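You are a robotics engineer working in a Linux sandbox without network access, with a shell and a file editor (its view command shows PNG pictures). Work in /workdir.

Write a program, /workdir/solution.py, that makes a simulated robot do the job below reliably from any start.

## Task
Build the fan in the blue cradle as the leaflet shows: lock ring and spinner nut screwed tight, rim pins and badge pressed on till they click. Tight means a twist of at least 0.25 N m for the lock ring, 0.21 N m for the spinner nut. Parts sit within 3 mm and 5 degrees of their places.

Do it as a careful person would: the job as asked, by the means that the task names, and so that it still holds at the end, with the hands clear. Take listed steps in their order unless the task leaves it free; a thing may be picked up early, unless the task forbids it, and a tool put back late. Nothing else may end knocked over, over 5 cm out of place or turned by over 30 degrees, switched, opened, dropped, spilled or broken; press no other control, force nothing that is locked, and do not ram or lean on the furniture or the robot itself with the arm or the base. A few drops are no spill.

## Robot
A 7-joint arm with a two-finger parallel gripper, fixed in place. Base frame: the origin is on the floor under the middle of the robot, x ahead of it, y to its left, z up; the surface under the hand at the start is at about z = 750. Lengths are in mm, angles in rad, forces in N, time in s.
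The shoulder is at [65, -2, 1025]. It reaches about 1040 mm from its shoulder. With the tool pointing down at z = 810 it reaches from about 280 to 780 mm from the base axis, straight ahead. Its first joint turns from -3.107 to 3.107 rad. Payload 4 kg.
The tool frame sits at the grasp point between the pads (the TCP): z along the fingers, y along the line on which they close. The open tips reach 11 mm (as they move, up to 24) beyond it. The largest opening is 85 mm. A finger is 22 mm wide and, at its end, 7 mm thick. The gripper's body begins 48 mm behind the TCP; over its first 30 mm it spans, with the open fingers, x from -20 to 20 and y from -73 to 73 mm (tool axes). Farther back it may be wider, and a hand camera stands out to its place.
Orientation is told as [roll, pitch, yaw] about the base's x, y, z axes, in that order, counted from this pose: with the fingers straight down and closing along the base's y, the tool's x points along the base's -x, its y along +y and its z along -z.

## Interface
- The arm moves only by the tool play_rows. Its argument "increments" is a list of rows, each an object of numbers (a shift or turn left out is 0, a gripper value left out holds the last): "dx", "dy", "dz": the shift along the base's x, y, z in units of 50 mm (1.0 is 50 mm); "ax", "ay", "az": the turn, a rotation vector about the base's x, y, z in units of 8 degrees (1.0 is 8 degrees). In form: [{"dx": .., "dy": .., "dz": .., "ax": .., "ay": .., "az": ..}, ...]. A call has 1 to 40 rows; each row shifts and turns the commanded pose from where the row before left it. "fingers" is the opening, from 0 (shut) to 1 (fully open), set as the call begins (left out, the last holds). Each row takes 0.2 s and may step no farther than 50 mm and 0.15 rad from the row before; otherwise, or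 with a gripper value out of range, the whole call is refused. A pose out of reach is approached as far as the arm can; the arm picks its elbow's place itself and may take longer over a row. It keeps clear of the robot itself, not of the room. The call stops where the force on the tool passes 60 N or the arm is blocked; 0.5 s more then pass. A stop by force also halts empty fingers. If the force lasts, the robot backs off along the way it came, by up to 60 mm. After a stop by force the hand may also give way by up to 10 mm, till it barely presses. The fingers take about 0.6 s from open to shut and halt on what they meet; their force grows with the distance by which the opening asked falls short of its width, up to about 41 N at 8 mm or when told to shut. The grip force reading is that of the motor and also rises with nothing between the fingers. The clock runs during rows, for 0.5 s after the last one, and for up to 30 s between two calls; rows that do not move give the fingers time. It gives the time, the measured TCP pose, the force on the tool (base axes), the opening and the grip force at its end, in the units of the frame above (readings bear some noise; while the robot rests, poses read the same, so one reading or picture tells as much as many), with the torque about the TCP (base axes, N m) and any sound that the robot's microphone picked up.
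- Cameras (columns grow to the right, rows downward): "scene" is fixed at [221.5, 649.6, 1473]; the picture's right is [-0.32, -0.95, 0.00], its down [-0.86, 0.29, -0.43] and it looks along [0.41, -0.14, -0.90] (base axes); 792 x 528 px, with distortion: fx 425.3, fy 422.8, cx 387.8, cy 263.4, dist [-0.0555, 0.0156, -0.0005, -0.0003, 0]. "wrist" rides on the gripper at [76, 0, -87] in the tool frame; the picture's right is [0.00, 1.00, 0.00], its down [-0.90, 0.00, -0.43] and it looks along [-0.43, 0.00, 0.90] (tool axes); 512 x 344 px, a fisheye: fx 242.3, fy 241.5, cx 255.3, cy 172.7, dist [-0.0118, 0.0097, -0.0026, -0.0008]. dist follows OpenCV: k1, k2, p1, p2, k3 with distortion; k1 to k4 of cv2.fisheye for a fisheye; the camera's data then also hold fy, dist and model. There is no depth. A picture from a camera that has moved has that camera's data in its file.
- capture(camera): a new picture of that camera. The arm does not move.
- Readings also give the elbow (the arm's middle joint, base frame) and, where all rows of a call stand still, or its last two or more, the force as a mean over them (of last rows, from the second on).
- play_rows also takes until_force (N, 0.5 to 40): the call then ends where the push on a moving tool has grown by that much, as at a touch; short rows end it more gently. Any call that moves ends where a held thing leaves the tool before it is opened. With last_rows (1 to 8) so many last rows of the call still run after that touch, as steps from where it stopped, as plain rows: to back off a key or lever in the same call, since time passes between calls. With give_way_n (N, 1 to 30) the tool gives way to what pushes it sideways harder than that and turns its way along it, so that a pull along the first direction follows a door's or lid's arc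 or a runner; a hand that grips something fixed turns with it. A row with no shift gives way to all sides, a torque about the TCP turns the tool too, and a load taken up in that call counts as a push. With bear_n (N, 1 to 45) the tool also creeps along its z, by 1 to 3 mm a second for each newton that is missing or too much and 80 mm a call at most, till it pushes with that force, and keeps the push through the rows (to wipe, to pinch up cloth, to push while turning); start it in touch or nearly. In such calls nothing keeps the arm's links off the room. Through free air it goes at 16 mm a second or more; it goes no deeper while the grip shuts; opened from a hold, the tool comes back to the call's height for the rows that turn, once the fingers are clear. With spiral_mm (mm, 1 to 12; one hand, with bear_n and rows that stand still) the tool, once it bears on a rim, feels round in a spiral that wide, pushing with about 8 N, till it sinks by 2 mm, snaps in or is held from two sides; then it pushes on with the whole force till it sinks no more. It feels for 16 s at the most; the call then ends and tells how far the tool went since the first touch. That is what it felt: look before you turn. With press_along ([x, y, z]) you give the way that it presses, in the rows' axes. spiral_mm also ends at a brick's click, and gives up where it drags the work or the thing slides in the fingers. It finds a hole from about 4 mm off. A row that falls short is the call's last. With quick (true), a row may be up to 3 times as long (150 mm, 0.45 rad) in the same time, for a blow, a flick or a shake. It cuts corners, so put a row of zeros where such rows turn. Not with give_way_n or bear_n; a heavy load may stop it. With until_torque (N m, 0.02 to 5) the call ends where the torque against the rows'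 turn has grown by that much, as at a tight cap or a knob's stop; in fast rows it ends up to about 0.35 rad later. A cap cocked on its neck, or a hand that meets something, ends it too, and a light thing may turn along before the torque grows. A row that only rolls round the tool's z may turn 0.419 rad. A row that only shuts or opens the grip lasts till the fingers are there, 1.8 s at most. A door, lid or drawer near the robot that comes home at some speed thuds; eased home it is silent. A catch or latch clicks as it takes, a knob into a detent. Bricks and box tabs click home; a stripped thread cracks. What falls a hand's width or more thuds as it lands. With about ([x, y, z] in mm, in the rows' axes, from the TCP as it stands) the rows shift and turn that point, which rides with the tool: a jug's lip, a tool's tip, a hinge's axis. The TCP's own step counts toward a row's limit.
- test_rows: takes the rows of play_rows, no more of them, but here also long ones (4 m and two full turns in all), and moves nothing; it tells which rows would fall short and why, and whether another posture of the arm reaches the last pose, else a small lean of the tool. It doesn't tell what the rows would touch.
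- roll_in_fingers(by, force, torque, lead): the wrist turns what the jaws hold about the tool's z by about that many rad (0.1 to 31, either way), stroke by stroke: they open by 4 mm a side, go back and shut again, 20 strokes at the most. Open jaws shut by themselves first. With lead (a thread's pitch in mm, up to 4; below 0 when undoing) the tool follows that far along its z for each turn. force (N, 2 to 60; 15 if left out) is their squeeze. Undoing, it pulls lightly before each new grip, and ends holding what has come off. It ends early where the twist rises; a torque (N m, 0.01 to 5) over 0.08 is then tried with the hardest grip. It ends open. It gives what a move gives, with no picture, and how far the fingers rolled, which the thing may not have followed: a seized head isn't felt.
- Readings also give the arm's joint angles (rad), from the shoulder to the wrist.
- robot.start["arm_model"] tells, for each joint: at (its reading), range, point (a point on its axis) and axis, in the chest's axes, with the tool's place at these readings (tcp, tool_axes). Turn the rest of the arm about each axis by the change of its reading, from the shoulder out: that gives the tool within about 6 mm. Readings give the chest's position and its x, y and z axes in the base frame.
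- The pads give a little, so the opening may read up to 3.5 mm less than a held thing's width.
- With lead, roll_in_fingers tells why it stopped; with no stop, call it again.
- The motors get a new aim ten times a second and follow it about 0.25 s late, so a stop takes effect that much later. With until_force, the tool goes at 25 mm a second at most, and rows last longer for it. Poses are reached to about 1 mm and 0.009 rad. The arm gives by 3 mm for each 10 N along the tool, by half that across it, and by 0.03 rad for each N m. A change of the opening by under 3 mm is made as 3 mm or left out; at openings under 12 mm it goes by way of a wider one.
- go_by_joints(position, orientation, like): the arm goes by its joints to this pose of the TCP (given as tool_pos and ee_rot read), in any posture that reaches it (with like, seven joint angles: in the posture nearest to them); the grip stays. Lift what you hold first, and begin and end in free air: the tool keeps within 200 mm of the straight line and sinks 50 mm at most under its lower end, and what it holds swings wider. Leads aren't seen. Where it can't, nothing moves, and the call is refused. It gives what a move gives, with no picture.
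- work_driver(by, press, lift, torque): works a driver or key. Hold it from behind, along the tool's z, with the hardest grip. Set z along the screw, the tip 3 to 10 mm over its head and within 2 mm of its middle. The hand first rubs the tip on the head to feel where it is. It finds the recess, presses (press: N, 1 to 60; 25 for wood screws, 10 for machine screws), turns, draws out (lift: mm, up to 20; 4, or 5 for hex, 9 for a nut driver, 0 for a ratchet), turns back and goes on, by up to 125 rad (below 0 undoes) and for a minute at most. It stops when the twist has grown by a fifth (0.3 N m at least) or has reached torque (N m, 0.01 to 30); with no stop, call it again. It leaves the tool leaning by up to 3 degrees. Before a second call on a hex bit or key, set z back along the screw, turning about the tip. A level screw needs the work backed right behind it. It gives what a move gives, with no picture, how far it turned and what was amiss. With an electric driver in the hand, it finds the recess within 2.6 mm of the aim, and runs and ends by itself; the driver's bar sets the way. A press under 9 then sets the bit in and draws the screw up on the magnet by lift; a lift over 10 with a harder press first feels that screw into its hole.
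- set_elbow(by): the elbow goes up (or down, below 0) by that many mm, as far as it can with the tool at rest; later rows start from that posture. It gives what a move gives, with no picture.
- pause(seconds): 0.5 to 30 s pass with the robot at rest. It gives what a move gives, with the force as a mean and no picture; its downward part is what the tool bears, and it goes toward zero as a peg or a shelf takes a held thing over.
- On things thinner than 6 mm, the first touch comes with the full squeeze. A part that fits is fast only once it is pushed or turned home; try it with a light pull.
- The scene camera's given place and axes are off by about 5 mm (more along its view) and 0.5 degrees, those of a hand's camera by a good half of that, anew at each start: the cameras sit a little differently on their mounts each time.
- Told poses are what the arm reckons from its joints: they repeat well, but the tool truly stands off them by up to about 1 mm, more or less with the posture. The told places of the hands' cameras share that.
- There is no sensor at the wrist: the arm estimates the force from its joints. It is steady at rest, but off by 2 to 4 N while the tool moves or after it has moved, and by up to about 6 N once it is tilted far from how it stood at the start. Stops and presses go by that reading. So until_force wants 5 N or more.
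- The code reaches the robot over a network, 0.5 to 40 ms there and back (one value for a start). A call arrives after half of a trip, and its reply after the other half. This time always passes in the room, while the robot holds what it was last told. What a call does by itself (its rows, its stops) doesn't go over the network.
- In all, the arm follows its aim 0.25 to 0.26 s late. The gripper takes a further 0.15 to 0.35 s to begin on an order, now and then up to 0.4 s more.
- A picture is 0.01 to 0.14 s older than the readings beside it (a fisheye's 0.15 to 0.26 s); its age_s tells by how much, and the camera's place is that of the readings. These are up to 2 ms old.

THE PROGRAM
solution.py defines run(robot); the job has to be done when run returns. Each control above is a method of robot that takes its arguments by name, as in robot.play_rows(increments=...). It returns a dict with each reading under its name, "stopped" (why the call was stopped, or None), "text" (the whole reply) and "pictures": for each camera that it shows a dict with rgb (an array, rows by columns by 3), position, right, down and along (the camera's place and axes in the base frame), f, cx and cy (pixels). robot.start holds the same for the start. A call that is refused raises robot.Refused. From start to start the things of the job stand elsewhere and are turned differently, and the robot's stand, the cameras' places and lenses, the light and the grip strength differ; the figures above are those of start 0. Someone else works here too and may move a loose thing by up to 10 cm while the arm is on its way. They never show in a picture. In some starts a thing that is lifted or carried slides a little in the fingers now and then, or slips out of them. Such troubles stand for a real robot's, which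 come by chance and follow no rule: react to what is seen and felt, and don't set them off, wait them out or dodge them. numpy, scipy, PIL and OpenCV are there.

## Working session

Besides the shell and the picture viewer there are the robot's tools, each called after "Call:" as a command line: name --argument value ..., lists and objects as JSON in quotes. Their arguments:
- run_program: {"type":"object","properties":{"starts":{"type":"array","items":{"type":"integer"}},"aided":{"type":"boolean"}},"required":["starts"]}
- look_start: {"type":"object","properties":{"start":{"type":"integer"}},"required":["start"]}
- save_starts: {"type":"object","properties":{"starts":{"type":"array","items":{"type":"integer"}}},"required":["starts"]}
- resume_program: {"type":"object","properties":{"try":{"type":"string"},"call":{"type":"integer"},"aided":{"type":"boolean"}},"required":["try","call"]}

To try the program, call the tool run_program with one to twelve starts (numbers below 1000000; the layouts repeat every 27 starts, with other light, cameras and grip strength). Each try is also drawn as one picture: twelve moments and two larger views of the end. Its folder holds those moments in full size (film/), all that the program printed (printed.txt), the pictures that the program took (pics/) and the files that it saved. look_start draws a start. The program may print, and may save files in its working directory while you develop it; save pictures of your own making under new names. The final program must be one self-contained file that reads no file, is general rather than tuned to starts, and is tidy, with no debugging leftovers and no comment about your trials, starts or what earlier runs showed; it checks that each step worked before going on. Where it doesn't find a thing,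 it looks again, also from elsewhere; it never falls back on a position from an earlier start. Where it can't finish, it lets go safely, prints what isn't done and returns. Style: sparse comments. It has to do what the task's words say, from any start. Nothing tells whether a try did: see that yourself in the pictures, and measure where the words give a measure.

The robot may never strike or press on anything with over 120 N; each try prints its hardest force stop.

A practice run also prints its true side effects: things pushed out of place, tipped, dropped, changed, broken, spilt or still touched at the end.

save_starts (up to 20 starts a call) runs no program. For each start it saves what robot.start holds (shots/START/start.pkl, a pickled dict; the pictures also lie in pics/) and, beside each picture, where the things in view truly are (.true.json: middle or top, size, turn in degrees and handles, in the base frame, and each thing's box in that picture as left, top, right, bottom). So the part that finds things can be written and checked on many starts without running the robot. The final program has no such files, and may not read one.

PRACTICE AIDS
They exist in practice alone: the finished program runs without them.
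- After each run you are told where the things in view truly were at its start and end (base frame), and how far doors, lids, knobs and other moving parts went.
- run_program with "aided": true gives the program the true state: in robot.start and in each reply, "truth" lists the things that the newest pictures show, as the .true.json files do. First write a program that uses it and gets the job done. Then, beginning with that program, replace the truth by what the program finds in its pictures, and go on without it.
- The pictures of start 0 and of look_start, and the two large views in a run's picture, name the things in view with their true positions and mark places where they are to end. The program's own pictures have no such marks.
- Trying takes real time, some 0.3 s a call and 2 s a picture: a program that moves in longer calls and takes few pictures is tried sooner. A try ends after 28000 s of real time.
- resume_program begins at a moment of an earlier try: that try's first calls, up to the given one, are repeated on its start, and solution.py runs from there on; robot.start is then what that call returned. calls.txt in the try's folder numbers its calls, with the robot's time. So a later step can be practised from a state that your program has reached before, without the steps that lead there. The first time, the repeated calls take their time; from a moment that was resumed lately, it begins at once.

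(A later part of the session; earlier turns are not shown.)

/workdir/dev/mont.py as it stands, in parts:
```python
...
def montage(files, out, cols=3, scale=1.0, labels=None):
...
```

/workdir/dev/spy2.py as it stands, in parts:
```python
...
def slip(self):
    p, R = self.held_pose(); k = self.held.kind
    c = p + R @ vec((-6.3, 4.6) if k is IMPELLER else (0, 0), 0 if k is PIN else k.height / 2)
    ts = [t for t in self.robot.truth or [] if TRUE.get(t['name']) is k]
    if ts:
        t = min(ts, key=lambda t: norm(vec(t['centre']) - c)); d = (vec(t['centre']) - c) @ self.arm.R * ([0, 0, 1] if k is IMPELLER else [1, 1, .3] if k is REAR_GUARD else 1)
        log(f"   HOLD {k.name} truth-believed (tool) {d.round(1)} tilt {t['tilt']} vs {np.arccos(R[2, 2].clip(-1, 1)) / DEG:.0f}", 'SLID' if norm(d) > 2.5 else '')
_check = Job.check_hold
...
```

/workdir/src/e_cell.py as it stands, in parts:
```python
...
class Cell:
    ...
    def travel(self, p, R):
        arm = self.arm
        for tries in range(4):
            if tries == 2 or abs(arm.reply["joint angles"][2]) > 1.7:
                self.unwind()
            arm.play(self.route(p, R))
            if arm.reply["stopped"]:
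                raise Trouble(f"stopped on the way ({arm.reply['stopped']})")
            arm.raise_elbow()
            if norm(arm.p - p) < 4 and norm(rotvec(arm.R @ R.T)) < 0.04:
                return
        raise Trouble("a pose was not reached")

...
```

```bash
cd /workdir && sed -i 's/joint angles"\]\[2\]) > 1.7/joint angles"][2]) > 1.4/' src/e_cell.py && for d in runs/038* runs/033*; do echo == $d; grep -E "HOLD|ADOPTED" $d/log.txt | grep -B0 -E "SLID|ADOPTED" | sed -E 's/ +/ /g; s/truth-believed \(tool\)//' | head -8; done; grep -h "HOLD" runs/038*/log.txt | sed -E 's/ +/ /g; s/truth-believed \(tool\)//' | grep -v "rim pin" | sort | awk '{printf "%s; ", $0} END {print ""}' | sed 's/ HOLD//g; s/tilt //g' | cut -c1-4500
```

```text
== runs/038_start27
 check_hold lock ring -> True changed 0.6 ADOPTED
--
 check_hold shaft collar -> True changed 3.2 ADOPTED
 HOLD shaft collar  [-1.8 0.4 3. ] tilt 0 vs 0 SLID
 check_hold shaft collar -> True changed 3.6 ADOPTED
 HOLD shaft collar  [-2.4 0.7 3.6] tilt 0 vs 0 SLID
 check_hold shaft collar -> True changed 3.5 ADOPTED
 HOLD shaft collar  [-2. 0.4 2.9] tilt 0 vs 0 SLID
== runs/038_start28
 check_hold motor -> True changed 5.2 ADOPTED
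 HOLD motor  [-2.5 -0.8 3. ] tilt 0 vs 2 SLID
 check_hold motor -> True changed 0.6 ADOPTED
--
 check_hold lock ring -> True changed 0.2 ADOPTED
--
 check_hold shaft collar -> True changed 2.0 ADOPTED
--
== runs/038_start29
 check_hold motor -> True changed 4.0 ADOPTED
--
 check_hold motor -> True changed 0.2 ADOPTED
--
 check_hold lock ring -> True changed 0.1 ADOPTED
--
 check_hold shaft collar -> True changed 0.5 ADOPTED
--
== runs/038_start30
 check_hold lock ring -> True changed 1.0 ADOPTED
--
 check_hold shaft collar -> True changed 0.6 ADOPTED
--
 check_hold impeller -> True changed 1.5 ADOPTED
--
 check_hold spinner nut -> True changed 0.3 ADOPTED
--
== runs/038_start32
== runs/038_start33
 check_hold motor -> True changed 0.3 ADOPTED
--
 check_hold lock ring -> True changed 0.5 ADOPTED
--
 check_hold shaft collar -> True changed 0.9 ADOPTED
--
 check_hold impeller -> True changed 0.7 ADOPTED
--
== runs/038_start34
 check_hold motor -> True changed 0.4 ADOPTED
--
 check_hold lock ring -> True changed 0.6 ADOPTED
--
 check_hold shaft collar -> True changed 3.1 ADOPTED
 HOLD shaft collar  [-2.9 -1. 2.4] tilt 0 vs 0 SLID
 check_hold shaft collar -> True changed 3.0 ADOPTED
 HOLD shaft collar  [-2.1 -1. 1.8] tilt 0 vs 0 SLID
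== runs/038_start36
 check_hold motor -> True changed 0.8 ADOPTED
--
 check_hold lock ring -> True changed 0.6 ADOPTED
--
 check_hold shaft collar -> True changed 3.3 ADOPTED
 HOLD shaft collar  [-2.9 0.1 1.9] tilt 0 vs 0 SLID
 check_hold impeller -> True changed 1.0 ADOPTED
--
== runs/033_start14
 HOLD impeller  [4.8 5.6 0. ] tilt 1 vs 0 SLID
--
 HOLD rim pin  [ 2.8 0.8 -7.8] tilt 16 vs 0 SLID
 HOLD rim pin  [ 5.1 1.2 -11.2] tilt 180 vs 0 SLID
 HOLD rim pin  [ 5.1 0.9 -13.2] tilt 177 vs 0 SLID
 HOLD rim pin  [ 1.5 1.2 -11.4] tilt 180 vs 0 SLID
 HOLD rim pin  [ 1.7 0.3 -14.6] tilt 177 vs 0 SLID
 HOLD rim pin  [ 0.8 0.6 -11.9] tilt 179 vs 0 SLID
== runs/033_start26
 HOLD impeller  [-3.1 8.1 0.3] tilt 1 vs 0 SLID
== runs/033_start4
 HOLD impeller  [-2.7 7.7 -0.2] tilt 1 vs 0 SLID
== runs/033_start6
 HOLD rear guard  [-0. 0.3 5.5] tilt 2 vs 0 SLID
 badge  [ 0.1 -1. 0.3] 0 vs 0 ;  badge  [ 0.3 -0.4 -0.6] 0 vs 0 ;  badge  [ 0.3 0.8 -0.7] 0 vs 0 ;  badge  [-0.2 -0.2 0.2] 0 vs 0 ;  badge  [-0.3 0.6 -0.2] 0 vs 0 ;  badge  [0.5 0.7 0.4] 0 vs 0 ;  front guard  [ 0. -0.7 0.1] 0 vs 0 ;  front guard  [-0.3 -0.8 -0.1] 0 vs 0 ;  front guard  [-0.4 0.4 0.6] 0 vs 1 ;  front guard  [-0.4 1. -0.1] 0 vs 1 ;  front guard  [-0.4 1.1 0.3] 0 vs 0 ;  front guard  [0.1 0.2 0.2] 0 vs 0 ;  front guard  [0.4 0. 0.6] 0 vs 0 ;  impeller  [ 0. -0. -0.3] 1 vs 0 ;  impeller  [ 0. -0. -0.5] 0 vs 0 ;  impeller  [-0. 0. -0.3] 0 vs 0 ;  impeller  [-0. 0. -0.5] 1 vs 0 ;  impeller  [-0. 0. -0.] 0 vs 0 ;  impeller  [-0. 0. -1.1] 1 vs 0 ;  impeller  [-0. 0. 0.9] 2 vs 1 ;  lock ring  [ 0.6 -0.1 -0.2] 0 vs 0 ;  lock ring  [-0. -0.3 0.1] 0 vs 0 ;  lock ring  [-0.1 -0.9 -0.1] 0 vs 0 ;  lock ring  [-0.2 1.3 0.1] 0 vs 0 ;  lock ring  [-0.6 -0.1 0. ] 0 vs 0 ;  lock ring  [0.1 0.6 0.4] 0 vs 0 ;  lock ring  [0.4 1.1 0.3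] 0 vs 0 ;  motor  [ 0.2 0.4 -0.5] 0 vs 0 ;  motor  [-0.1 -0.2 -0.1] 0 vs 0 ;  motor  [-0.2 -0.1 0.1] 0 vs 0 ;  motor  [-0.5 -0.8 2.2] 0 vs 2 ;  motor  [-0.7 -0.7 -0.8] 1 vs 0 ;  motor  [-1.1 -0.3 -0.7] 0 vs 0 ;  motor  [-1.5 -0. 0.1] 0 vs 0 ;  motor  [-2.5 -0.8 3. ] 0 vs 2 SLID;  motor  [1.6 0.4 0.1] 0 vs 0 ;  rear guard  [ 0.7 -0.9 -0.5] 1 vs 1 ;  rear guard  [ 0.7 0.5 -0.6] 4 vs 4 ;  rear guard  [ 0.8 0.7 -0.3] 3 vs 3 ;  rear guard  [-0.1 -0.4 -0.6] 2 vs 2 ;  rear guard  [-0.2 0. -0.5] 2 vs 2 ;  rear guard  [-0.2 0.3 -0.3] 6 vs 6 ;  rear guard  [-0.9 -0.5 -0.4] 3 vs 2 ;  shaft collar  [ 0.6 0.9 -0. ] 0 vs 0 ;  shaft collar  [-0.2 0.9 -0.2] 0 vs 0 ;  shaft collar  [-0.4 -0.8 -0.2] 0 vs 0 ;  shaft collar  [-1.8 0.4 3. ] 0 vs 0 SLID;  shaft collar  [-2. 0.4 2.9] 0 vs 0 SLID;  shaft collar  [-2. 0.6 2.4] 0 vs 0 SLID;  shaft collar  [-2. 0.6 3.3] 0 vs 0 SLID;  shaft collar  [-2.1 -1. 1.8] 0 vs 0 SLID;  shaft collar  [-2.2 -0.6 1. ] 0 vs 0 ;  shaft collar  [-2.4 0.7 3.6] 0 vs 0 SLID;  shaft collar  [-2.9 -1. 2.4] 0 vs 0 SLID;  shaft collar  [-2.9 0.1 1.9] 0 vs 0 SLID;  spinner nut  [ 0.7 -0.5 0. ] 0 vs 0 ;  spinner nut  [ 2.1 1.3 -2.1] 0 vs 0 SLID;  spinner nut  [-0.1 -0.4 -0.2] 0 vs 0 ;  spinner nut  [-0.2 -0.7 -0.7] 0 vs 0 ;  spinner nut  [-0.2 1. 1.7] 0 vs 0 ;  spinner nut  [-0.3 0.1 0.5] 0 vs 0 ;  spinner nut  [-1.3 0.2 5.1] 0 vs 0 SLID;  spinner nut  [0.2 0.5 0.5] 0 vs 0 ; 
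```

```bash
cd /workdir && for d in runs/038*; do echo -n "$(basename $d): "; grep -E "fit front guard" $d/log.txt | tail -n +3 | sed -E 's/.* d\[ *([^]]*)\] r.* q([0-9.]+).*/\1 \2/' | awk '{printf "(%.1f %.1f q%.2f) ", $1,$2,$4}'; echo; done; grep -n "not gripped" runs/038_start29/log.txt | head -3; grep -B14 -m1 "not gripped" runs/038_start29/log.txt | sed -E 's/ m\[[^]]*\]//; s/ +/ /g' | cut -c1-220
```

```text
038_start27: (0.3 0.3 q0.94) (2.9 0.0 q0.86) (0.4 0.3 q0.94) (0.1 -0.1 q0.98) (0.3 -0.4 q0.82) (-0.3 0.4 q0.94) 
038_start28: (-0.5 -0.1 q0.98) (0.3 -0.3 q0.75) (0.6 -0.2 q0.50) (-0.4 0.5 q0.88) (-0.6 -1.1 q1.00) 
038_start29: (-0.1 -0.3 q1.00) (0.8 -0.9 q1.00) (0.8 1.2 q0.62) (-0.6 1.4 q0.76) (-1.1 -1.1 q0.66) (-0.8 -0.7 q1.00) 
038_start30: (0.3 -0.6 q1.00) (0.3 0.2 q0.87) (-2.0 1.4 q0.88) (-3.1 -0.3 q0.94) (-1.7 -2.1 q0.97) (-0.5 -1.7 q0.97) 
038_start32: 
038_start33: (0.1 -0.4 q1.00) (-0.6 0.0 q0.97) (0.9 1.8 q0.94) (-1.3 2.0 q0.98) (-2.6 -0.2 q1.00) (-1.2 -0.9 q1.00) 
038_start34: (0.2 0.0 q0.97) (0.7 0.5 q0.94) (0.3 0.9 q0.59) (0.1 1.0 q0.88) (-0.9 -0.4 q0.94) (-1.0 -0.8 q0.97) 
038_start36: (0.0 -0.2 q1.00) (1.4 0.4 q0.88) (2.8 0.7 q0.53) (0.2 1.7 q0.89) (-0.8 -0.6 q0.66) (0.2 0.9 q1.00) (1.4 3.3 q0.59) 
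59:rack_pin(rim pin@[-97.3 -78.3   6.5]y59t90) TROUBLE the rim pin was not gripped
 #59 play9 t116.2 p[527.4, 342.6, 796.6] f[-0.5, 0.5, 0.4] w12.8 g38.0 
 #60 play18 {'until_force': 5} t120.5 p[526.6, 342.9, 775.6] f[-1.1, 1.5, 1.5] w12.8 g37.9 stopped in row 18: the force on the tool changed by as much as was asked; the commanded pose now lies on the row's line, as far a
 #61 play1 {'fingers': 0.16} t121.7 p[526.6, 342.9, 775.6] f[-0.89, 1.79, 1.13] w14.5 g0.0 
 #62 play1 {'fingers': 0.26} t122.8 p[526.6, 342.9, 775.6] f[-0.89, 1.82, 1.05] w22.5 g0.1 
 #63 play3 t124.0 p[526.0, 342.6, 815.4] f[-0.5, -0.1, -0.7] w22.5 g0.0 
put_down([ 96.5 -164.7 6.5]) -> None [0.0s]
plan(rim pin@[ 96.8 -164.7 6.5]y-240t90 (grip(side 120 lean 60 cost 0.0))) -> (grip(side 120 lean 60 cost 0.0) ([-170. -85. 19.5])) [0.1s]
 #64 play10 t126.7 p[536.2, 326.4, 813.4] f[-1.1, 0.8, -0.2] w22.5 g0.1 
 #65 set_ {'by': 80} t129.0 p[536.1, 326.3, 813.4] f[-1.2, 1.1, -0.2] w22.5 g0.1 out of reach, approached as far as the arm can: row 1
 seen rim pin@[ 97. -165.5 6.5]y-240t90 q0.97 moved [ 0.84 -0.41]
plan(rim pin@[ 97. -165.5 6.5]y-240t90 (grip(side 120 lean 60 cost 0.0))) -> (grip(side 120 lean 60 cost 0.0) ([-170. -85. 19.5])) [0.1s]
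 #68 play1 t131.2 p[537.6, 326.3, 794.5] f[-1.5, 0.2, -0.7] w22.5 g0.0 
 #69 play8 {'until_force': 7} t133.3 p[537.0, 326.1, 773.1] f[-0.7, 0.3, 0.2] w22.5 g0.1 
 #70 play1 {'fingers': 0.0} t134.5 p[537.0, 326.1, 773.1] f[-0.57, 0.31, 0.04] w0.0 g27.7 
rack_pin(rim pin@[-97.3 -78.3 6.5]y59t90) TROUBLE the rim pin was not gripped
```

```bash
cd /workdir && grep -E "fit front guard" runs/038_start36/log.txt | cut -c1-200 | tail -n +5; cat dev/mont.py; ls runs/038_start29/s*rim* | head -5; grep -A22 -m1 "not gripped" runs/038_start29/log.txt | sed -E 's/ m\[[^]]*\]//; s/ +/ /g' | cut -c1-200 | tail -n +2
```

```text
  fit front guard at [  2.6   0.  110.1] d[2.78 0.7  0.05] r[0. 0. 0.] q0.53 -> s64
  fit front guard at [  0.   1. 110.] d[0.22 1.7  0.03] r[0. 0. 0.] q0.89 -> s66
  fit front guard at [ -1.   -1.2 110.1] d[-0.8  -0.56  0.05] r[0. 0. 0.] q0.66 -> s68
  fit front guard at [  0.    0.2 110.1] d[0.2  0.89 0.08] r[0. 0. 0.] q1.00 -> s70
  fit front guard at [  1.2   2.6 110.1] d[1.4  3.28 0.08] r[0. 0. 0.] q0.59 -> s78
import sys, cv2, numpy as np
def montage(files, out, cols=3, scale=1.0, labels=None):
    ims=[]
    for i,f in enumerate(files):
        im=cv2.imread(f) if isinstance(f,str) else f.copy()
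        if scale!=1: im=cv2.resize(im,None,fx=scale,fy=scale,interpolation=cv2.INTER_AREA if scale<1 else cv2.INTER_CUBIC)
        lab=labels[i] if labels else (f[-34:] if isinstance(f,str) else str(i))
        cv2.putText(im,str(lab),(3,14),0,0.45,(0,0,255),1)
        ims.append(im)
    h=max(i.shape[0] for i in ims); w=max(i.shape[1] for i in ims)
    rows=(len(ims)+cols-1)//cols
    M=np.zeros((rows*h,cols*w,3),np.uint8)
    for k,im in enumerate(ims):
        M[k//cols*h:k//cols*h+im.shape[0],k%cols*w:k%cols*w+im.shape[1]]=im
    cv2.imwrite(out,M)
if __name__=='__main__':
    montage(sys.argv[4:],sys.argv[1],int(sys.argv[2]),float(sys.argv[3]))
runs/038_start29/s01_rim_pin.jpg
runs/038_start29/s02_rim_pin.jpg
runs/038_start29/s03_rim_pin.jpg
runs/038_start29/s04_rim_pin.jpg
runs/038_start29/s05_fit_rim_pin.jpg
 #72 play1 {'fingers': 0.16} t136.7 p[537.0, 326.1, 773.2] f[-0.38, 0.29, -0.29] w14.1 g0.1 
 #73 play1 {'fingers': 0.26} t137.8 p[537.0, 326.1, 773.2] f[-0.38, 0.27, -0.3] w22.1 g0.1 
 #74 play1 t138.5 p[537.0, 326.1, 773.2] f[-0.37, 0.28, -0.31] w22.1 g0.1 
 #75 play5 {'until_force': 12} t140.1 p[537.0, 326.1, 793.3] f[-0.6, 0.5, -1.2] w22.1 g0.1 
 #76 play1 {'fingers': 1.0} t141.7 p[537.0, 326.0, 793.0] f[-0.69, 0.48, -1.32] w85.3 g0.2 
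 #77 play30 t148.2 p[492.7, 345.8, 959.5] f[-0.8, 0.8, 0.1] w85.3 g0.0 
 #78 set_ {'by': 80} t149.9 p[493.0, 346.2, 959.0] f[-1.1, 0.8, -0.4] w85.3 g0.0 out of reach, approached as far as the arm can: row 1
 #81 play13 t154.1 p[514.5, 317.1, 959.1] f[-1.2, -0.4, -1.1] w85.3 g0.0 
search(rim pin 1 rim pin@[ 97.2 -165.6 6.6]y-240t90) -> (rim pin@[ 117.4 -121.5 6.5]y26t90) [0.3s]
seek(rim pin@[ 97.2 -165.6 6.6]y-240t90) -> None [0.4s]
recover() -> None [0.4s]
plan(rim pin@[-119.7 -15.3 6.5]y-93t90 (grip(side -93 lean 60 cost 0.0))) -> None [0.0s]
plan_move(rim pin@[-119.7 -15.3 6.5]y-93t90 ()) -> (grip(side 87 lean 0 cost 0.0) ([121.1 74.6 6.5])) [0.4s]
 #84 play1 {'fingers': 0.26} t157.7 p[514.3, 317.1, 959.0] f[-0.89, -0.41, -0.68] w22.5 g0.0 
 #85 play11 t160.5 p[265.3, 305.5, 815.4] f[-1.2, 0.9, 0.4] w22.5 g0.1 
 seen rim pin@[-120. -15.3 6.5]y-94t90 q0.93 moved [-0.12 -0.19]
plan_move(rim pin@[-120. -15.3 6.5]y-94t90 ()) -> (grip(side 86 lean 0 cost 0.0) ([ 71. -225.4 6.5])) [0.5s]
 #88 play1 t162.9 p[265.2, 305.1, 797.3] f[-0.5, 0.6, -0.3] w22.5 g0.1 
 #89 play8 {'until_force': 7} t165.1 p[265.3, 305.5, 775.9] f[-1.4, 1.1, 1.3] w22.5 g0.1 
 #90 play1 {'fingers': 0.0} t166.2 p[265.3, 305.5, 775.9] f[-1.38, 1.08, 1.29] w12.8 g37.7 
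 #91 play3 t167.3 p[264.8, 305.1, 816.0] f[-0.4, 0.6, -0.2] w12.8 g37.7 
 #92 play10 t170.1 p[544.2, 289.5, 796.0] f[-1.0, 0.1, 0.5] w12.8 g38.0 
```

```bash
cd /workdir && python - <<'E'
import cv2,glob,sys
sys.path.insert(0,'dev')
from mont import montage
fs=[glob.glob(f'runs/038_start36/s{n}_*')[0] for n in (64,66,68,78)]
ims=[cv2.imread(f)[300:560,360:680] for f in fs]
montage(ims,'view/a.png',2,2.0,labels=[f[-25:] for f in fs])
E
```

```text
(no output)
```

View /workdir/view/a.png

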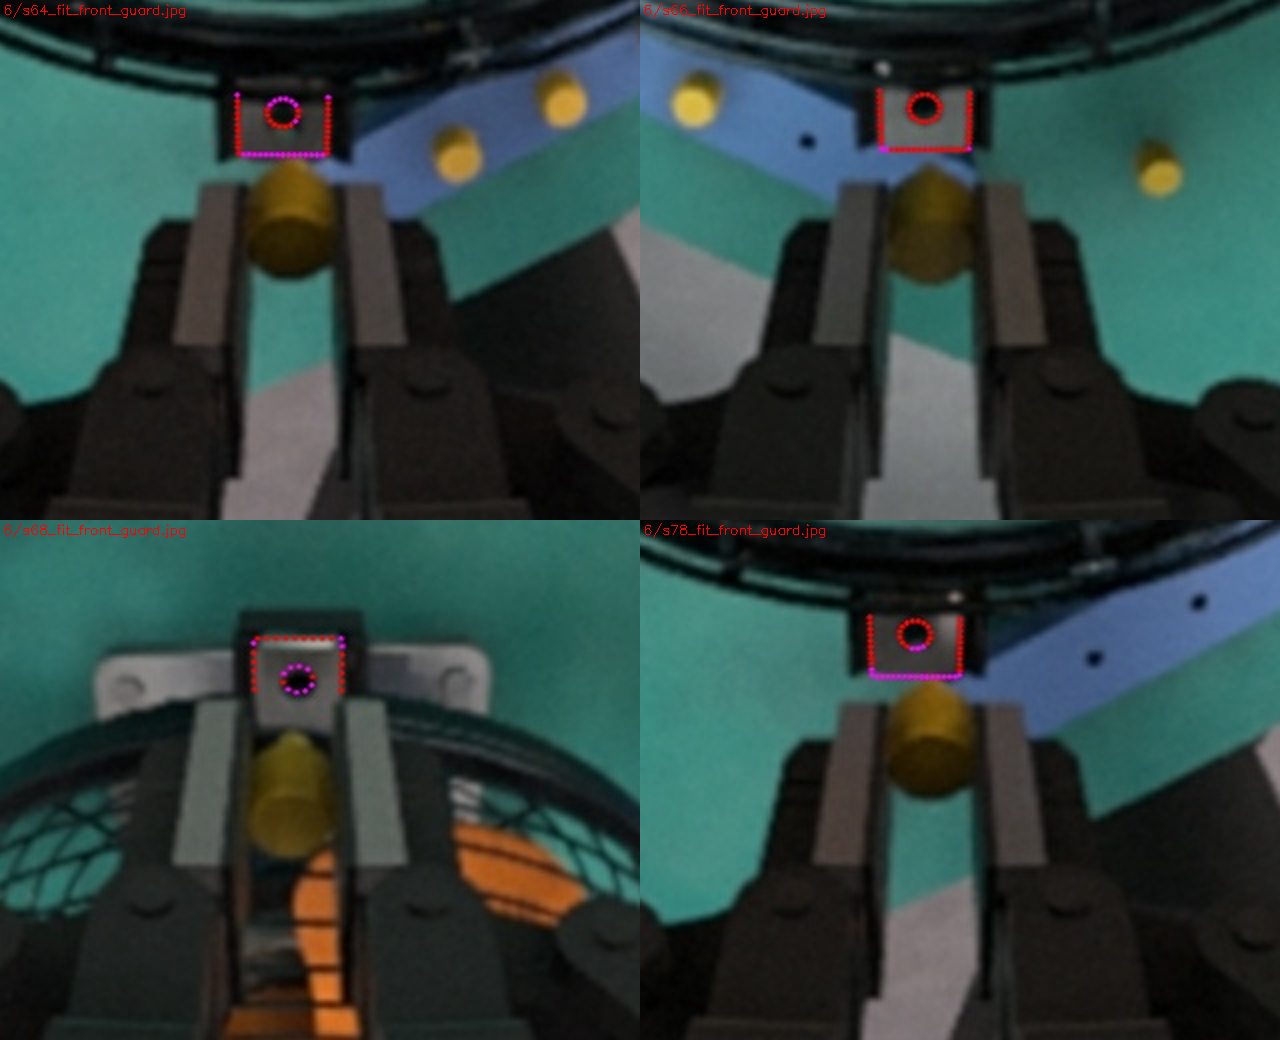

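```bash
cd /workdir && sed -n '/>> STEP fit_pin1/,$p' runs/038_start36/log.txt | grep -E "STEP|PRESS|fit front|HOLD|TROUBLE|END" | sed -E 's/ +/ /g' | cut -c1-330 | head -48
```

```text
>> STEP fit_pin1 t 1092.8
 fit front guard at [ -0.1 -0.9 110.1] d[ 0.03 -0.19 0.07] r[0. 0. 0.] q1.00 -> s60
 HOLD rim pin truth-believed (tool) [-0.9 -0.3 0.5] tilt 1 vs 0 
 PRESS idle 1 1.5,-0.5,8.4:1,0,5 2.1,-0.9,7.4:2,-0,5 2.5,-1.0,6.8:4,-0,7 3.2,-1.1,5.8:4,-0,7 3.7,-1.2,4.9:3,-0,7 4.6,-1.6,3.8:3,-0,8 5.1,-1.6,3.3:3,0,9 5.4,-1.8,2.7:2,-0,11 5.2,-1.9,1.1:1,0,11 5.7,-1.9,0.7:-2,0,13 5.9,-1.9,0.4:-3,1,14 5.9,-1.9,-0.1:-3,0,16 6.1,-2.0,-0.4:-4,0,18 6.2,-1.9,-0.6:-4,1,19 6.4,-2.0,-1.1:-3,0,20 6.6,-2.
>> STEP fit_pin2 t 1135.6
 fit front guard at [ 1.2 -0.3 110.1] d[1.42 0.39 0.05] r[0. 0. 0.] q0.88 -> s62
 HOLD rim pin truth-believed (tool) [-0.2 -0.2 0.5] tilt 0 vs 0 
 PRESS idle 2 0.5,-0.2,6.5:3,1,4 1.0,-0.3,6.0:3,2,6 2.0,-0.3,5.1:3,2,7 3.1,-0.1,3.4:2,1,7 4.5,0.3,1.8:3,3,8 5.8,0.9,0.4:2,5,8 6.7,0.9,-0.4:2,5,10 6.8,0.9,-0.8:3,5,11 6.5,0.7,-1.2:2,6,13 6.6,0.7,-1.7:2,6,14 6.3,1.0,-5.4:2,4,11
>> STEP fit_pin3 t 1168.9
 fit front guard at [ 2.6 0. 110.1] d[2.78 0.7 0.05] r[0. 0. 0.] q0.53 -> s64
 HOLD rim pin truth-believed (tool) [-0.5 -0.1 0.2] tilt 0 vs 0 
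 PRESS idle 2 -0.2,0.1,8.6:4,-0,7 0.2,0.2,8.4:4,0,9 0.4,0.1,8.2:7,1,12
 HOLD rim pin truth-believed (tool) [0.3 0. 0.4] tilt 0 vs 0 
 PRESS idle -1 0.1,0.2,9.4:4,1,7 0.3,-0.2,9.4:4,2,9
 HOLD rim pin truth-believed (tool) [ 0.1 0. -0.1] tilt 0 vs 0 
 PRESS idle -1 -0.2,-0.5,8.9:3,1,8 -0.3,-0.3,8.9:5,1,10
 HOLD rim pin truth-believed (tool) [ 0.1 0.2 -0.2] tilt 0 vs 0 
 PRESS idle -0 -0.2,0.1,8.2:3,1,6 0.2,0.5,7.7:3,1,8 0.6,-0.0,7.3:5,1,11
 HOLD rim pin truth-believed (tool) [ 0.3 0.5 -0.2] tilt 0 vs 0 
 PRESS idle 0 -0.8,-0.2,9.0:2,1,6 -0.4,-0.0,8.7:3,2,9 0.6,0.3,8.1:5,2,11
fit_pin() TROUBLE a pin missed its hole
>> STEP fit_pin3 t 1245.0
 fit front guard at [ 0. 1. 110.] d[0.22 1.7 0.03] r[0. 0. 0.] q0.89 -> s66
 HOLD rim pin truth-believed (tool) [-0.8 -0.7 -0.5] tilt 1 vs 0 
 PRESS idle 0 0.2,0.3,7.1:1,0,3 1.2,0.0,6.1:3,-1,5 1.8,-0.1,4.2:2,-2,5 2.9,-0.9,2.8:2,-1,5 4.0,-0.5,1.5:1,-2,5 5.2,-0.3,0.2:3,-2,9 6.3,-0.1,-0.8:1,-3,7 6.2,-0.1,-1.3:4,-3,11 6.4,0.0,-1.6:4,-3,12 6.2,0.2,-5.7:3,-2,8
>> STEP fit_pin4 t 1279.0
 fit front guard at [ -1. -1.2 110.1] d[-0.8 -0.56 0.05] r[0. 0. 0.] q0.66 -> s68
 HOLD rim pin truth-believed (tool) [-0.1 -0.2 0.3] tilt 1 vs 0 
 PRESS idle 1 0.6,-0.2,6.9:0,-0,3 1.3,-0.2,6.2:1,-0,4 1.9,0.2,5.1:2,-1,5 3.6,-0.1,3.3:2,0,5 4.4,0.1,2.4:0,-0,5 4.7,0.3,1.4:-0,-1,6 4.9,0.2,-0.4:-1,-2,6 5.2,0.2,-0.7:-3,-3,9 5.0,0.1,-0.8:-2,-2,10 5.2,0.3,-1.8:-2,-4,13 5.4,0.2,-2.2:-2,-3,14 5.4,0.4,-2.4:-2,-4,16 4.8,0.3,-6.7:-3,-2,12
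>> STEP fit_pin5 t 1319.8
 fit front guard at [ 0. 0.2 110.1] d[0.2 0.89 0.08] r[0. 0. 0.] q1.00 -> s70
 HOLD rim pin truth-believed (tool) [-0.4 -0.1 0.3] tilt 0 vs 0 
 PRESS idle 1 0.8,-0.1,7.9:0,1,4 1.7,0.6,7.1:-0,2,5 1.6,0.5,6.7:1,2,6 2.6,1.3,5.7:1,2,7 3.3,1.3,4.8:2,2,8 3.8,1.7,3.2:1,3,8 5.2,1.1,1.3:-0,1,7 5.9,1.0,0.5:-2,0,10 6.2,0.8,-0.1:-3,-0,12 6.3,0.6,-0.5:-3,-0,13 6.4,0.6,-0.6:-3,-1,14 6.5,0.6,-0.9:-4,-1,15 6.5,0.5,-1.5:-4,-1,17 6.6,0.3,-2.0:-5,-1,19 6.8,0.4,-2.3:-5,-2,20 6.9,0.4,-2.4:
>> STEP fit_pin6 t 1358.2
 HOLD rim pin truth-believed (tool) [-0.5 0.5 -0.9] tilt 90 vs 90 
 fit front guard at [ 1.2 2.6 110.1] d[1.4 3.28 0.08] r[0. 0. 0.] q0.59 -> s78
 HOLD rim pin truth-believed (tool) [-0.7 -0. -0.6] tilt 1 vs 0 
 PRESS idle 2 -0.0,0.1,7.5:1,1,4 0.1,0.0,5.8:1,2,6 0.3,0.0,5.0:1,2,8 0.9,0.3,4.7:0,3,9 1.7,0.1,3.4:3,2,11 3.7,0.2,1.4:3,3,10 6.3,0.9,-1.0:4,4,9 6.6,0.6,-1.4:4,3,10 7.2,0.7,-1.9:4,4,12 7.3,0.9,-2.8:6,4,14 7.3,0.9,-3.3:7,5,17 7.2,0.9,-7.3:5,4,13
>> STEP fit_badge t 1468.8
 HOLD badge truth-believed (tool) [-0.2 -0.2 0.2] tilt 0 vs 0 
 PRESS idle 1 -0.1,-0.2,8.1:0,0,1 -0.1,-0.0,6.5:0,0,1 0.0,0.0,4.9:0,0,1 0.0,0.1,3.8:0,0,1 0.2,-0.1,1.9:0,0,2 0.3,0.1,1.9:-0,-0,4 0.4,0.2,1.8:-1,-0,6 0.4,0.3,1.8:-1,-1,9 0.4,0.4,1.8:-2,-1,11 0.4,0.3,1.7:-1,-0,13 0.4,0.4,1.7:-2,-2,15 0.4,0.3,1.7:-2,-1,18 0.5,0.5,1.6:-4,-3,21 0.5,0.4,1.6:-3,-2,23 0.6,0.5,1.6:-3,-2,24 0.6,0.5,1.5:-4
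 END fan motor [-0.9 -0.1 73. ] -46.0 0
 END dished rear guard [-0.9 -0.1 92. ] -47.0 0
 END shaft collar [-0.9 -0.1 95. ] -29.0 0
 END small impeller [ -8. -1.5 111. ] -90.0 0
 END small front guard [ -0.2 0.6 142. ] 133.0 0
 END lock ring [-0.9 -0.1 81. ] -27.0 0
 END spinner nut [ -0.9 -0.1 133. ] -70.0 0
```

```bash
cd /workdir && grep -B24 -A3 -m1 "did not stay\|not to be found" runs/038_start28/log.txt | sed -E 's/ +/ /g' | cut -c1-240; ls runs/038_start28/s*.jpg | head -40 | xargs -n1 basename | tr '\n' ' '
```

```text
 seen rim pin@[122.5 50.5 6.5]y-17t90 q0.91 moved [-0.83 0.14]
plan(rim pin@[122.5 50.5 6.5]y-17t90 (grip(side -17 lean 60 cost 0.0))) -> (grip(side -17 lean 60 cost 0.0) ([-170. -17. 19.5])) [0.1s]
 #190 play1 t311.1 p[473.4, 490.6, 795.2] f[1.9, 1.2, 2.6] m[-0.14, 0.34, -0.08] w22.3 g0.0 
 #191 play8 {'until_force': 7} t313.2 p[473.3, 490.8, 772.2] f[-0.5, 3.3, 1.5] m[-0.25, 0.09, -0.19] w22.3 g0.1 
 #192 play1 {'fingers': 0.0} t314.3 p[473.3, 490.8, 772.2] f[-0.45, 3.31, 1.67] m[-0.24, 0.11, -0.2] w12.8 g44.5 
 #193 play3 t315.4 p[473.4, 490.2, 811.9] f[0.1, 1.4, 1.7] m[-0.21, -0.11, -0.17] w12.8 g44.5 
 fit rim pin at [122.5 50. 46.4] d[0.12 0.14 0.02] r[-0.23 0.39 0.1 ] q0.90 -> s23
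 check_hold rim pin -> True changed 0.2 
 HOLD rim pin truth-believed (tool) [-0.3 -0.3 0.3] tilt 90 vs 91 
 #196 play20 t321.0 p[348.1, 218.1, 817.4] f[-1.8, -2.2, -0.3] m[0.23, -0.35, -0.15] w12.8 g44.6 
 #197 set_ {'by': 80} t322.0 p[348.5, 217.7, 817.3] f[0.6, -2.5, 0.4] m[0.24, -0.11, -0.25] w12.8 g44.3 out of reach, approached as far as the arm can: row 1
 fit rack at [-170.1 0. 0.1] d[-0.1 0. 0.11] r[0. 0. 0.] q0.40 -> s24
 #200 play1 t323.7 p[348.4, 217.9, 804.1] f[-0.1, -0.5, -0.7] m[0.08, -0.14, 0.06] w12.8 g44.6 
 #201 play11 {'until_force': 5} t326.4 p[348.7, 217.5, 792.3] f[0.4, -1.6, 0.3] m[0.31, -0.07, -0.05] w12.8 g44.7 
lower([-170. -17. 19.5] 7.50 2.50 5) -> True [0.0s]
 #202 play1 {'fingers': 0.16} t327.6 p[348.7, 217.6, 792.3] f[0.2, -1.51, 0.18] m[0.29, -0.08, -0.05] w14.4 g0.1 
 #203 play1 {'fingers': 0.26} t328.7 p[348.7, 217.6, 792.3] f[-0.33, -1.41, -0.08] m[0.33, -0.18, -0.17] w22.3 g0.0 heard: thud
 #204 play3 t329.8 p[348.8, 217.6, 832.1] f[-0.7, -1.2, -2.3] m[0.46, -0.11, -0.1] w22.3 g0.0 
 fit rim pin at [-170. -17. 16.] d[0. 0. 0.] r[0. 0. 0.] q0.00 -> s25
 #207 play1 {'fingers': 1.0} t332.4 p[348.7, 217.6, 831.7] f[-0.63, -1.11, -2.28] m[0.45, -0.1, -0.11] w84.8 g0.1 
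 #208 play17 t336.3 p[305.0, 226.1, 958.5] f[0.4, 0.4, 1.3] m[-0.1, -0.13, 0.14] w84.8 g0.0 
 #211 play15 t341.0 p[328.8, 198.2, 959.2] f[0.0, -0.4, -0.3] m[0.01, -0.16, 0.13] w84.8 g0.0 
search(rim pin 1 rim pin@[-170. -17. 16.]y45t0) -> (rim pin@[-170.6 -53.1 11. ]y-98t180) [0.8s]
seek(rim pin@[-170. -17. 16.]y45t0) -> None [0.8s]
rack_pin(rim pin@[138.6 16.2 6.5]y42t90) TROUBLE the pin did not stay in the rack
recover() -> None [0.0s]
plan(rim pin@[-218.1 117.8 6.5]y-29t90 (grip(side -29 lean 60 cost 0.0))) -> None [0.0s]
plan_move(rim pin@[-218.1 117.8 6.5]y-29t90 ()) -> (grip(side 151 lean 0 cost 0.0) ([-176. 426.2 6.5])) [0.5s]
s01_rim_pin.jpg s02_rim_pin.jpg s03_fit_rim_pin.jpg s04_fit_rack.jpg s05_fit_rim_pin.jpg s06_rim_pin.jpg s07_rim_pin.jpg s08_fit_rim_pin.jpg s09_fit_rack.jpg s10_fit_rim_pin.jpg s11_rim_pin.jpg s12_rim_pin.jpg s13_fit_rim_pin.jpg s14_fit_rack.jpg s15_fit_rim_pin.jpg s16_rim_pin.jpg s17_rim_pin.jpg s18_fit_rim_pin.jpg s19_fit_rack.jpg s20_fit_rim_pin.jpg s21_rim_pin.jpg s22_rim_pin.jpg s23_fit_rim_pin.jpg s24_fit_rack.jpg s25_fit_rim_pin.jpg s26_rim_pin.jpg s27_rim_pin.jpg s28_fit_rim_pin.jpg s29_fit_rack.jpg s30_fit_rim_pin.jpg s31_motor.jpg s32_fit_motor.jpg s33_motor.jpg s34_fit_motor.jpg s35_fit_motor.jpg s36_lock_ring.jpg s37_shaft_collar.jpg s38_rear_guard.jpg s39_fit_rear_guard.jpg s40_fit_rear_guard.jpg 
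```

```bash
cd /workdir && python dev/mont.py view/a.png 2 0.7 runs/038_start28/s19_* runs/038_start28/s20_* runs/038_start28/s24_* runs/038_start28/s25_*; grep -h "fit rack" runs/038*/log.txt | sed -E 's/.* d\[ *([^]]*)\] r.* q([0-9.]+).*/\1 \2/' | awk '{printf "(%.1f %.1f %.1f q%.2f) ", $1,$2,$3,$4}'
```

```text
(0.3 -0.0 0.2 q0.99) (0.1 -0.1 0.2 q0.91) (-0.0 -0.0 0.2 q0.82) (0.2 0.1 -0.1 q0.70) (-0.1 0.4 -0.0 q0.51) (-0.2 0.5 -0.1 q0.63) (-0.3 0.1 0.0 q0.98) (-0.2 -0.2 -0.1 q0.90) (-0.2 0.0 0.4 q0.80) (-0.1 0.2 -0.3 q0.44) (-0.1 0.0 0.1 q0.40) (0.1 -0.2 0.1 q0.39) (0.1 -0.1 0.2 q0.72) (0.3 0.5 0.2 q1.00) (0.5 -0.1 0.2 q0.90) (0.1 -0.1 0.3 q0.82) (-0.1 -0.0 -0.1 q0.72) (0.4 -0.7 0.1 q0.60) (0.3 0.2 0.2 q0.45) (-1.0 -0.1 -0.1 q1.00) (-0.3 -0.4 -0.4 q0.88) (-0.0 -0.5 -0.5 q0.84) (-0.7 -0.2 -0.3 q0.75) (-0.7 -0.0 0.3 q0.61) (-0.2 -0.4 -0.0 q0.53) (0.1 0.0 -0.1 q0.99) (0.1 0.0 -0.2 q0.92) (-0.5 -0.1 -0.5 q0.99) (-0.6 0.0 -0.1 q0.91) (-0.5 0.1 0.0 q0.77) (-0.4 0.1 -0.2 q0.74) (-0.7 -0.1 -0.7 q0.51) (-0.8 -0.1 -0.6 q0.63) (-0.5 -0.1 -0.1 q1.00) (-0.3 -0.2 -0.1 q0.91) (-0.4 -0.0 -0.0 q0.75) (0.1 -0.1 -0.0 q0.74) (-0.5 0.1 -0.2 q0.56) (-0.3 0.1 -0.3 q0.37) (-0.4 0.5 -0.3 q0.98) (0.3 0.0 -0.3 q0.85) (-0.7 -0.1 -0.1 q0.94) (-0.6 0.2 -0.5 q0.68) (-0.8 -0.0 -0.1 q0.36) (-0.5 1.0 -0.7 q0.48) (-0.8 0.2 -0.0 q0.70) 
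```

View /workdir/view/a.png

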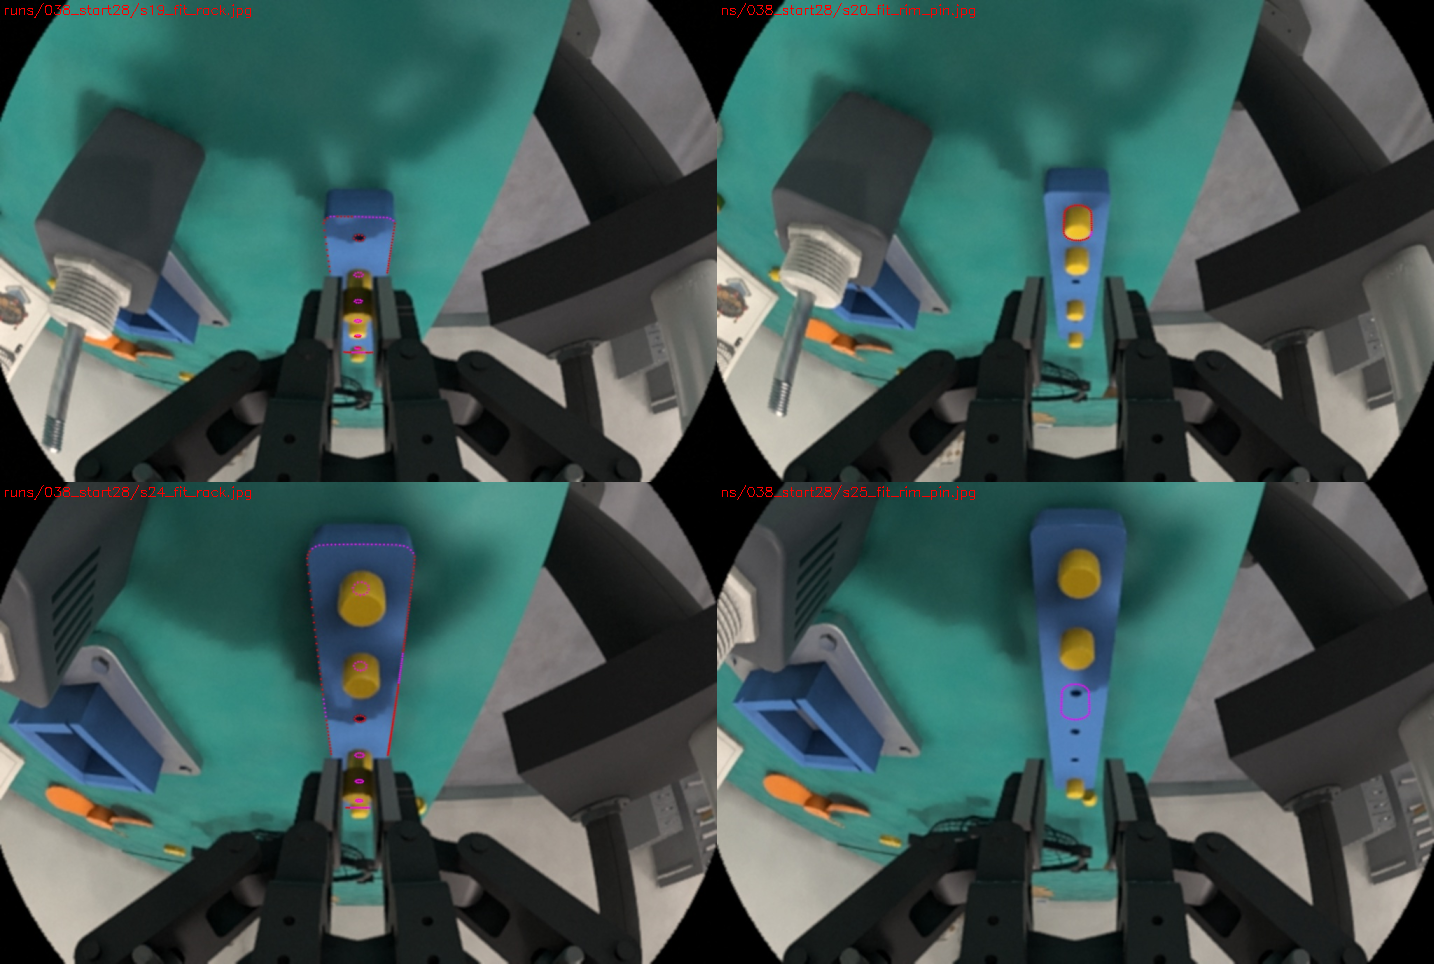

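```bash
cd /workdir && ls runs | tr '\n' ' '; for d in runs/02[3-9]* runs/03[0-2]*; do if grep -q " ok" $d/log.txt 2>/dev/null; then echo "== $d"; grep " ok\|None" $d/log.txt | grep -v "^  #" | sed 's/ok/./g; s/ \././g' | cut -c1-400 | head -12; fi; done
```

```text
002_start1 004_start3 005_start3 006_start3 007_start3 008_start0 008_start1 008_start11 008_start14 008_start17 008_start21 008_start23 008_start25 008_start26 008_start3 008_start6 008_start8 009_start0 009_start10 009_start14 009_start21 009_start25 009_start26 009_start3 009_start8 010_start3 011_start3 012_start3 013_start3 014_start3 015_start10 016_start3 017_start3 018_start10 018_start21 019_start10 019_start21 020_start21 021_start21 022_start21 023_start21 024_start21 025_start21 026_start21 027_start21 028_start21 029_start21 030_start21 031_start21 032_start21 033_start14 033_start26 033_start4 033_start6 034_start14 035_start14 036_start14 037_start14 038_start27 038_start28 038_start29 038_start30 038_start32 038_start33 038_start34 038_start36 039_start32 040_start32 041_start32 == runs/027_start21
0 6 0.7 14.5 12.3 14.4........................
6 0.7 14.5 ['.', '.', '.', '.', (5.1, (772.0, 30)), (4.6, (773.0, 90)), (6.2, None)]
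```

```bash
cd /workdir && for d in runs/02[2-8]*; do echo "== $d"; head -12 $d/log.txt | sed 's/ok/./g; s/ \././g' | cut -c1-420; done
```

```text
== runs/022_start21
{'stopped': None, 'text': 'would fall short: row 2 (row 2: joint 6 at its end (1 is at the shoulder); short by 882.0 mm and 0.0 rad; no clear posture reaches the last pose from here)', 'would fall short': 'row 2 (row 2: joint 6 at its end (1 is at the shoulder); short by 882.0 mm and 0.0 rad; no clear posture reaches the last pose from here)', 'truth': [{'name': 'fan motor', 'centre': [298.0, 346.0, 813.0], 'size': [
zero
[[0.1 0.1 0.1 0.1 0.1 0.1]
 [0.1 0.1 0.1 0.1 0.1 0.1]
 [0.1 0.1 0.1 0.1 0.1 0.1]]
down 2
[[ 0.1 -0.1  0.  -0.1  0.   0.3  0.   0.   0.2  0.6  0.3  0.3]
 [ 0.1  0.   0.   0.2  0.1  0.4  0.1  0.4  0.4  0.2  0.4  0.4]
 [ 0.   0.1 -0.1 -0.3  0.5  0.3 -0.3  0.7  0.1  0.  -0.2 -0.2]]
updown
[[-0.4 -0.3 -0.4 -0.1 -0.3  0.  -0.7  0.  -0.4 -0.4  0.  -0.4 -0.2 -0.4]
 [ 0.1  0.1  0.2  0.5  0.3  0.7  0.3  0.6  0.4  0.3 -0.2  0.5  0.5  0.4]
== runs/023_start21
a_in [([350.0, 216.0, 772.0], 14.0, 1, [761.0, 783.0])]
  #137 play1 {'fingers': 0.26} t193.6 p[368.5, 215.9, 792.9] f[0.41, 2.4, 1.42] m[-0.1, -0.11, 0.35] w22.5 g0.1 
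b_open [([350.0, 216.0, 766.0], 17.0, 0, [755.0, 777.0])]
  #138 play1  t195.4 p[368.4, 215.9, 797.5] f[0.9, 2.3, 0.2] m[-0.04, 0.08, 0.25] w22.5 g0.1 
c_up [([350.0, 216.0, 766.0], 17.0, 0, [755.0, 777.0])]
  #139 play2  t197.4 p[368.0, 215.7, 833.2] f[-1.8, 1.6, 0.3] m[0.08, -0.3, 0.26] w22.5 g0.0 
d_up [([350.0, 216.0, 766.0], 17.0, 0, [755.0, 777.0])]
== runs/024_start21
[([551.0, 211.0, 760.0], -77.0, 71), ([326.0, 239.0, 766.0], 30.0, 0), ([417.0, 215.0, 756.0], -61.0, 90), ([172.0, 354.0, 756.0], 83.0, 90), ([259.0, 428.0, 756.0], -21.0, 90), ([453.0, 182.0, 756.0], -54.0, 90)]
[([552.0, 203.0, 757.0], -81.0, 90), ([326.0, 239.0, 766.0], 30.0, 0), ([417.0, 215.0, 756.0], -61.0, 90), ([172.0, 354.0, 756.0], 83.0, 90), ([259.0, 428.0, 756.0], -21.0, 90), ([453.0, 182.0, 756.0], -54.0, 90)]
[([552.0, 203.0, 757.0], -81.0, 90), ([326.0, 239.0, 766.0], 30.0, 0), ([417.0, 215.0, 756.0], -61.0, 90), ([172.0, 354.0, 756.0], 83.0, 90), ([259.0, 428.0, 756.0], -21.0, 90), ([453.0, 182.0, 756.0], -54.0, 90)]
== runs/025_start21
[349.05 215.97 766.  ]
[349.24 215.72 766.  ]
0 0 0 [(12.9, (766.0, 0)), (12.9, (766.0, 0)), (12.3, (766.0, 0)), (12.3, (766.0, 0)), (12.3, (768.0, 14)), (12.9, (766.0, 0)), (12.3, (766.0, 0)), (12.3, None)]
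== runs/026_start21
[349.24 215.72 766.  ]
0.8 0.7 0 (np.float64(1.3), (766.0, 0)) (np.float64(1.2), (766.0, 0)) (np.float64(1.2), (766.0, 0)) (np.float64(1.2), (766.0, 0)) (np.float64(0.9), (766.0, 0)) (np.float64(1.2), (766.0, 0)) (np.float64(1.2), (766.0, 0)) (np.float64(1.0), (766.0, 0)) (np.float64(1.1), (766.0, 0)) (np.float64(1.1), (766.0, 0)) (np.float64(0.9), (766.0, 0)) (np.float64(1.0), (766.0, 0)) (np.float64(1.1), (766.0, 0)) (np.float64(0.9), (7
2.5 0.7 0 (np.float64(2.4), (772.0, 30)) (np.float64(2.1), (771.0, 27)) (np.float64(1.9), (766.0, 0)) (np.float64(1.7), (766.0, 0)) (np.float64(2.4), (766.0, 0)) (np.float64(2.0), (766.0, 0)) (np.float64(2.0), (766.0, 0)) (np.float64(2.5), (766.0, 0)) (np.float64(2.0), (766.0, 0)) (np.float64(2.2), (766.0, 0)) (np.float64(1.8), (766.0, 0)) (np.float64(1.8), (766.0, 0)) (np.float64(1.9), (766.0, 0)) (np.float64(2.1), 
4 0.7 14.5 (np.float64(4.0), (766.0, 0)) (np.float64(3.7), (766.0, 0)) (np.float64(3.7), (766.0, 0)) (np.float64(3.8), (766.0, 0)) (np.float64(3.8), (766.0, 0)) (np.float64(4.6), (766.0, 0)) (np.float64(3.5), (766.0, 0)) (np.float64(4.0), (766.0, 0)) (np.float64(3.8), (766.0, 0)) (np.float64(3.2), (766.0, 0)) (np.float64(3.9), (766.0, 0)) (np.float64(4.0), (766.0, 0)) (np.float64(4.3), (766.0, 0)) (np.float64(3.4), (
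4 0.7 0 [(np.float64(3.8), (766.0, 0)), (np.float64(3.3), (766.0, 0)), (np.float64(3.7), (766.0, 0)), (np.float64(3.7), (768.0, 11)), (np.float64(3.8), (766.0, 0)), (np.float64(3.9), (766.0, 0)), (np.float64(3.1), (766.0, 0)), (np.float64(4.2), (766.0, 0)), (np.float64(4.0), (766.0, 0)), (np.float64(3.7), (766.0, 0)), (np.float64(3.8), None)]
== runs/027_start21
[349.24 215.72 766.  ]
0 6 0.7 14.5 12.3 14.4........................
6 0.7 14.5 ['.', '.', '.', '.', (5.1, (772.0, 30)), (4.6, (773.0, 90)), (6.2, None)]
== runs/028_start21
  #1 play29  t6.3 p[389.8, 7.1, 1079.6] f[-0.1, 2.7, 0.4] m[-0.37, -0.09, -0.03] w85.2 g0.0 
  #2 set_ {'by': 80} t7.2 p[389.9, 7.0, 1080.0] f[-0.1, 2.8, 0.4] m[-0.37, -0.1, -0.03] w85.2 g0.1 out of reach, approached as far as the arm can: row 1
  #5 play6  t11.6 p[348.9, -158.8, 1080.3] f[-0.3, 3.8, 0.1] m[-0.49, -0.09, -0.11] w85.2 g0.0 
  #8 play7  t15.8 p[230.7, -282.7, 1080.0] f[0.1, 1.4, 0.7] m[0.01, -0.02, 0.1] w85.2 g0.1 
  #9 set_ {'by': 80} t16.6 p[231.1, -282.5, 1079.8] f[0.2, 1.5, 0.7] m[0.0, -0.03, 0.08] w85.2 g0.0 out of reach, approached as far as the arm can: row 1
find_cradle() -> cradle@[415.  390.1 750. ]y44t0 [3.6s]
  #12 play1 {'fingers': 1.0} t19.6 p[231.1, -282.5, 1079.9] f[0.17, 1.48, 0.75] m[-0.01, -0.02, 0.09] w85.2 g0.0 
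  #13 play36  t28.1 p[150.1, 620.4, 1039.4] f[-1.2, 3.4, -1.1] m[-0.33, -0.12, -0.07] w85.2 g0.0 
  #14 set_ {'by': 80} t29.3 p[149.9, 620.2, 1039.3] f[-1.9, 3.4, -2.8] m[-0.27, -0.22, -0.1] w85.2 g0.1 out of reach, approached as far as the arm can: row 1
  #17 play10  t33.7 p[391.1, 368.3, 1038.3] f[0.3, 1.8, 0.0] m[-0.25, 0.15, 0.13] w85.2 g0.2 
  #20 play10  t37.3 p[634.3, 115.3, 1038.3] f[-2.7, 4.2, -0.6] m[-0.43, -0.41, -0.1] w85.2 g0.1 
  #21 set_ {'by': 80} t38.1 p[634.3, 115.8, 1038.8] f[-3.6, 3.3, -0.4] m[-0.32, -0.54, -0.13] w85.2 g0.0 out of reach, approached as far as the arm can: row 1
```

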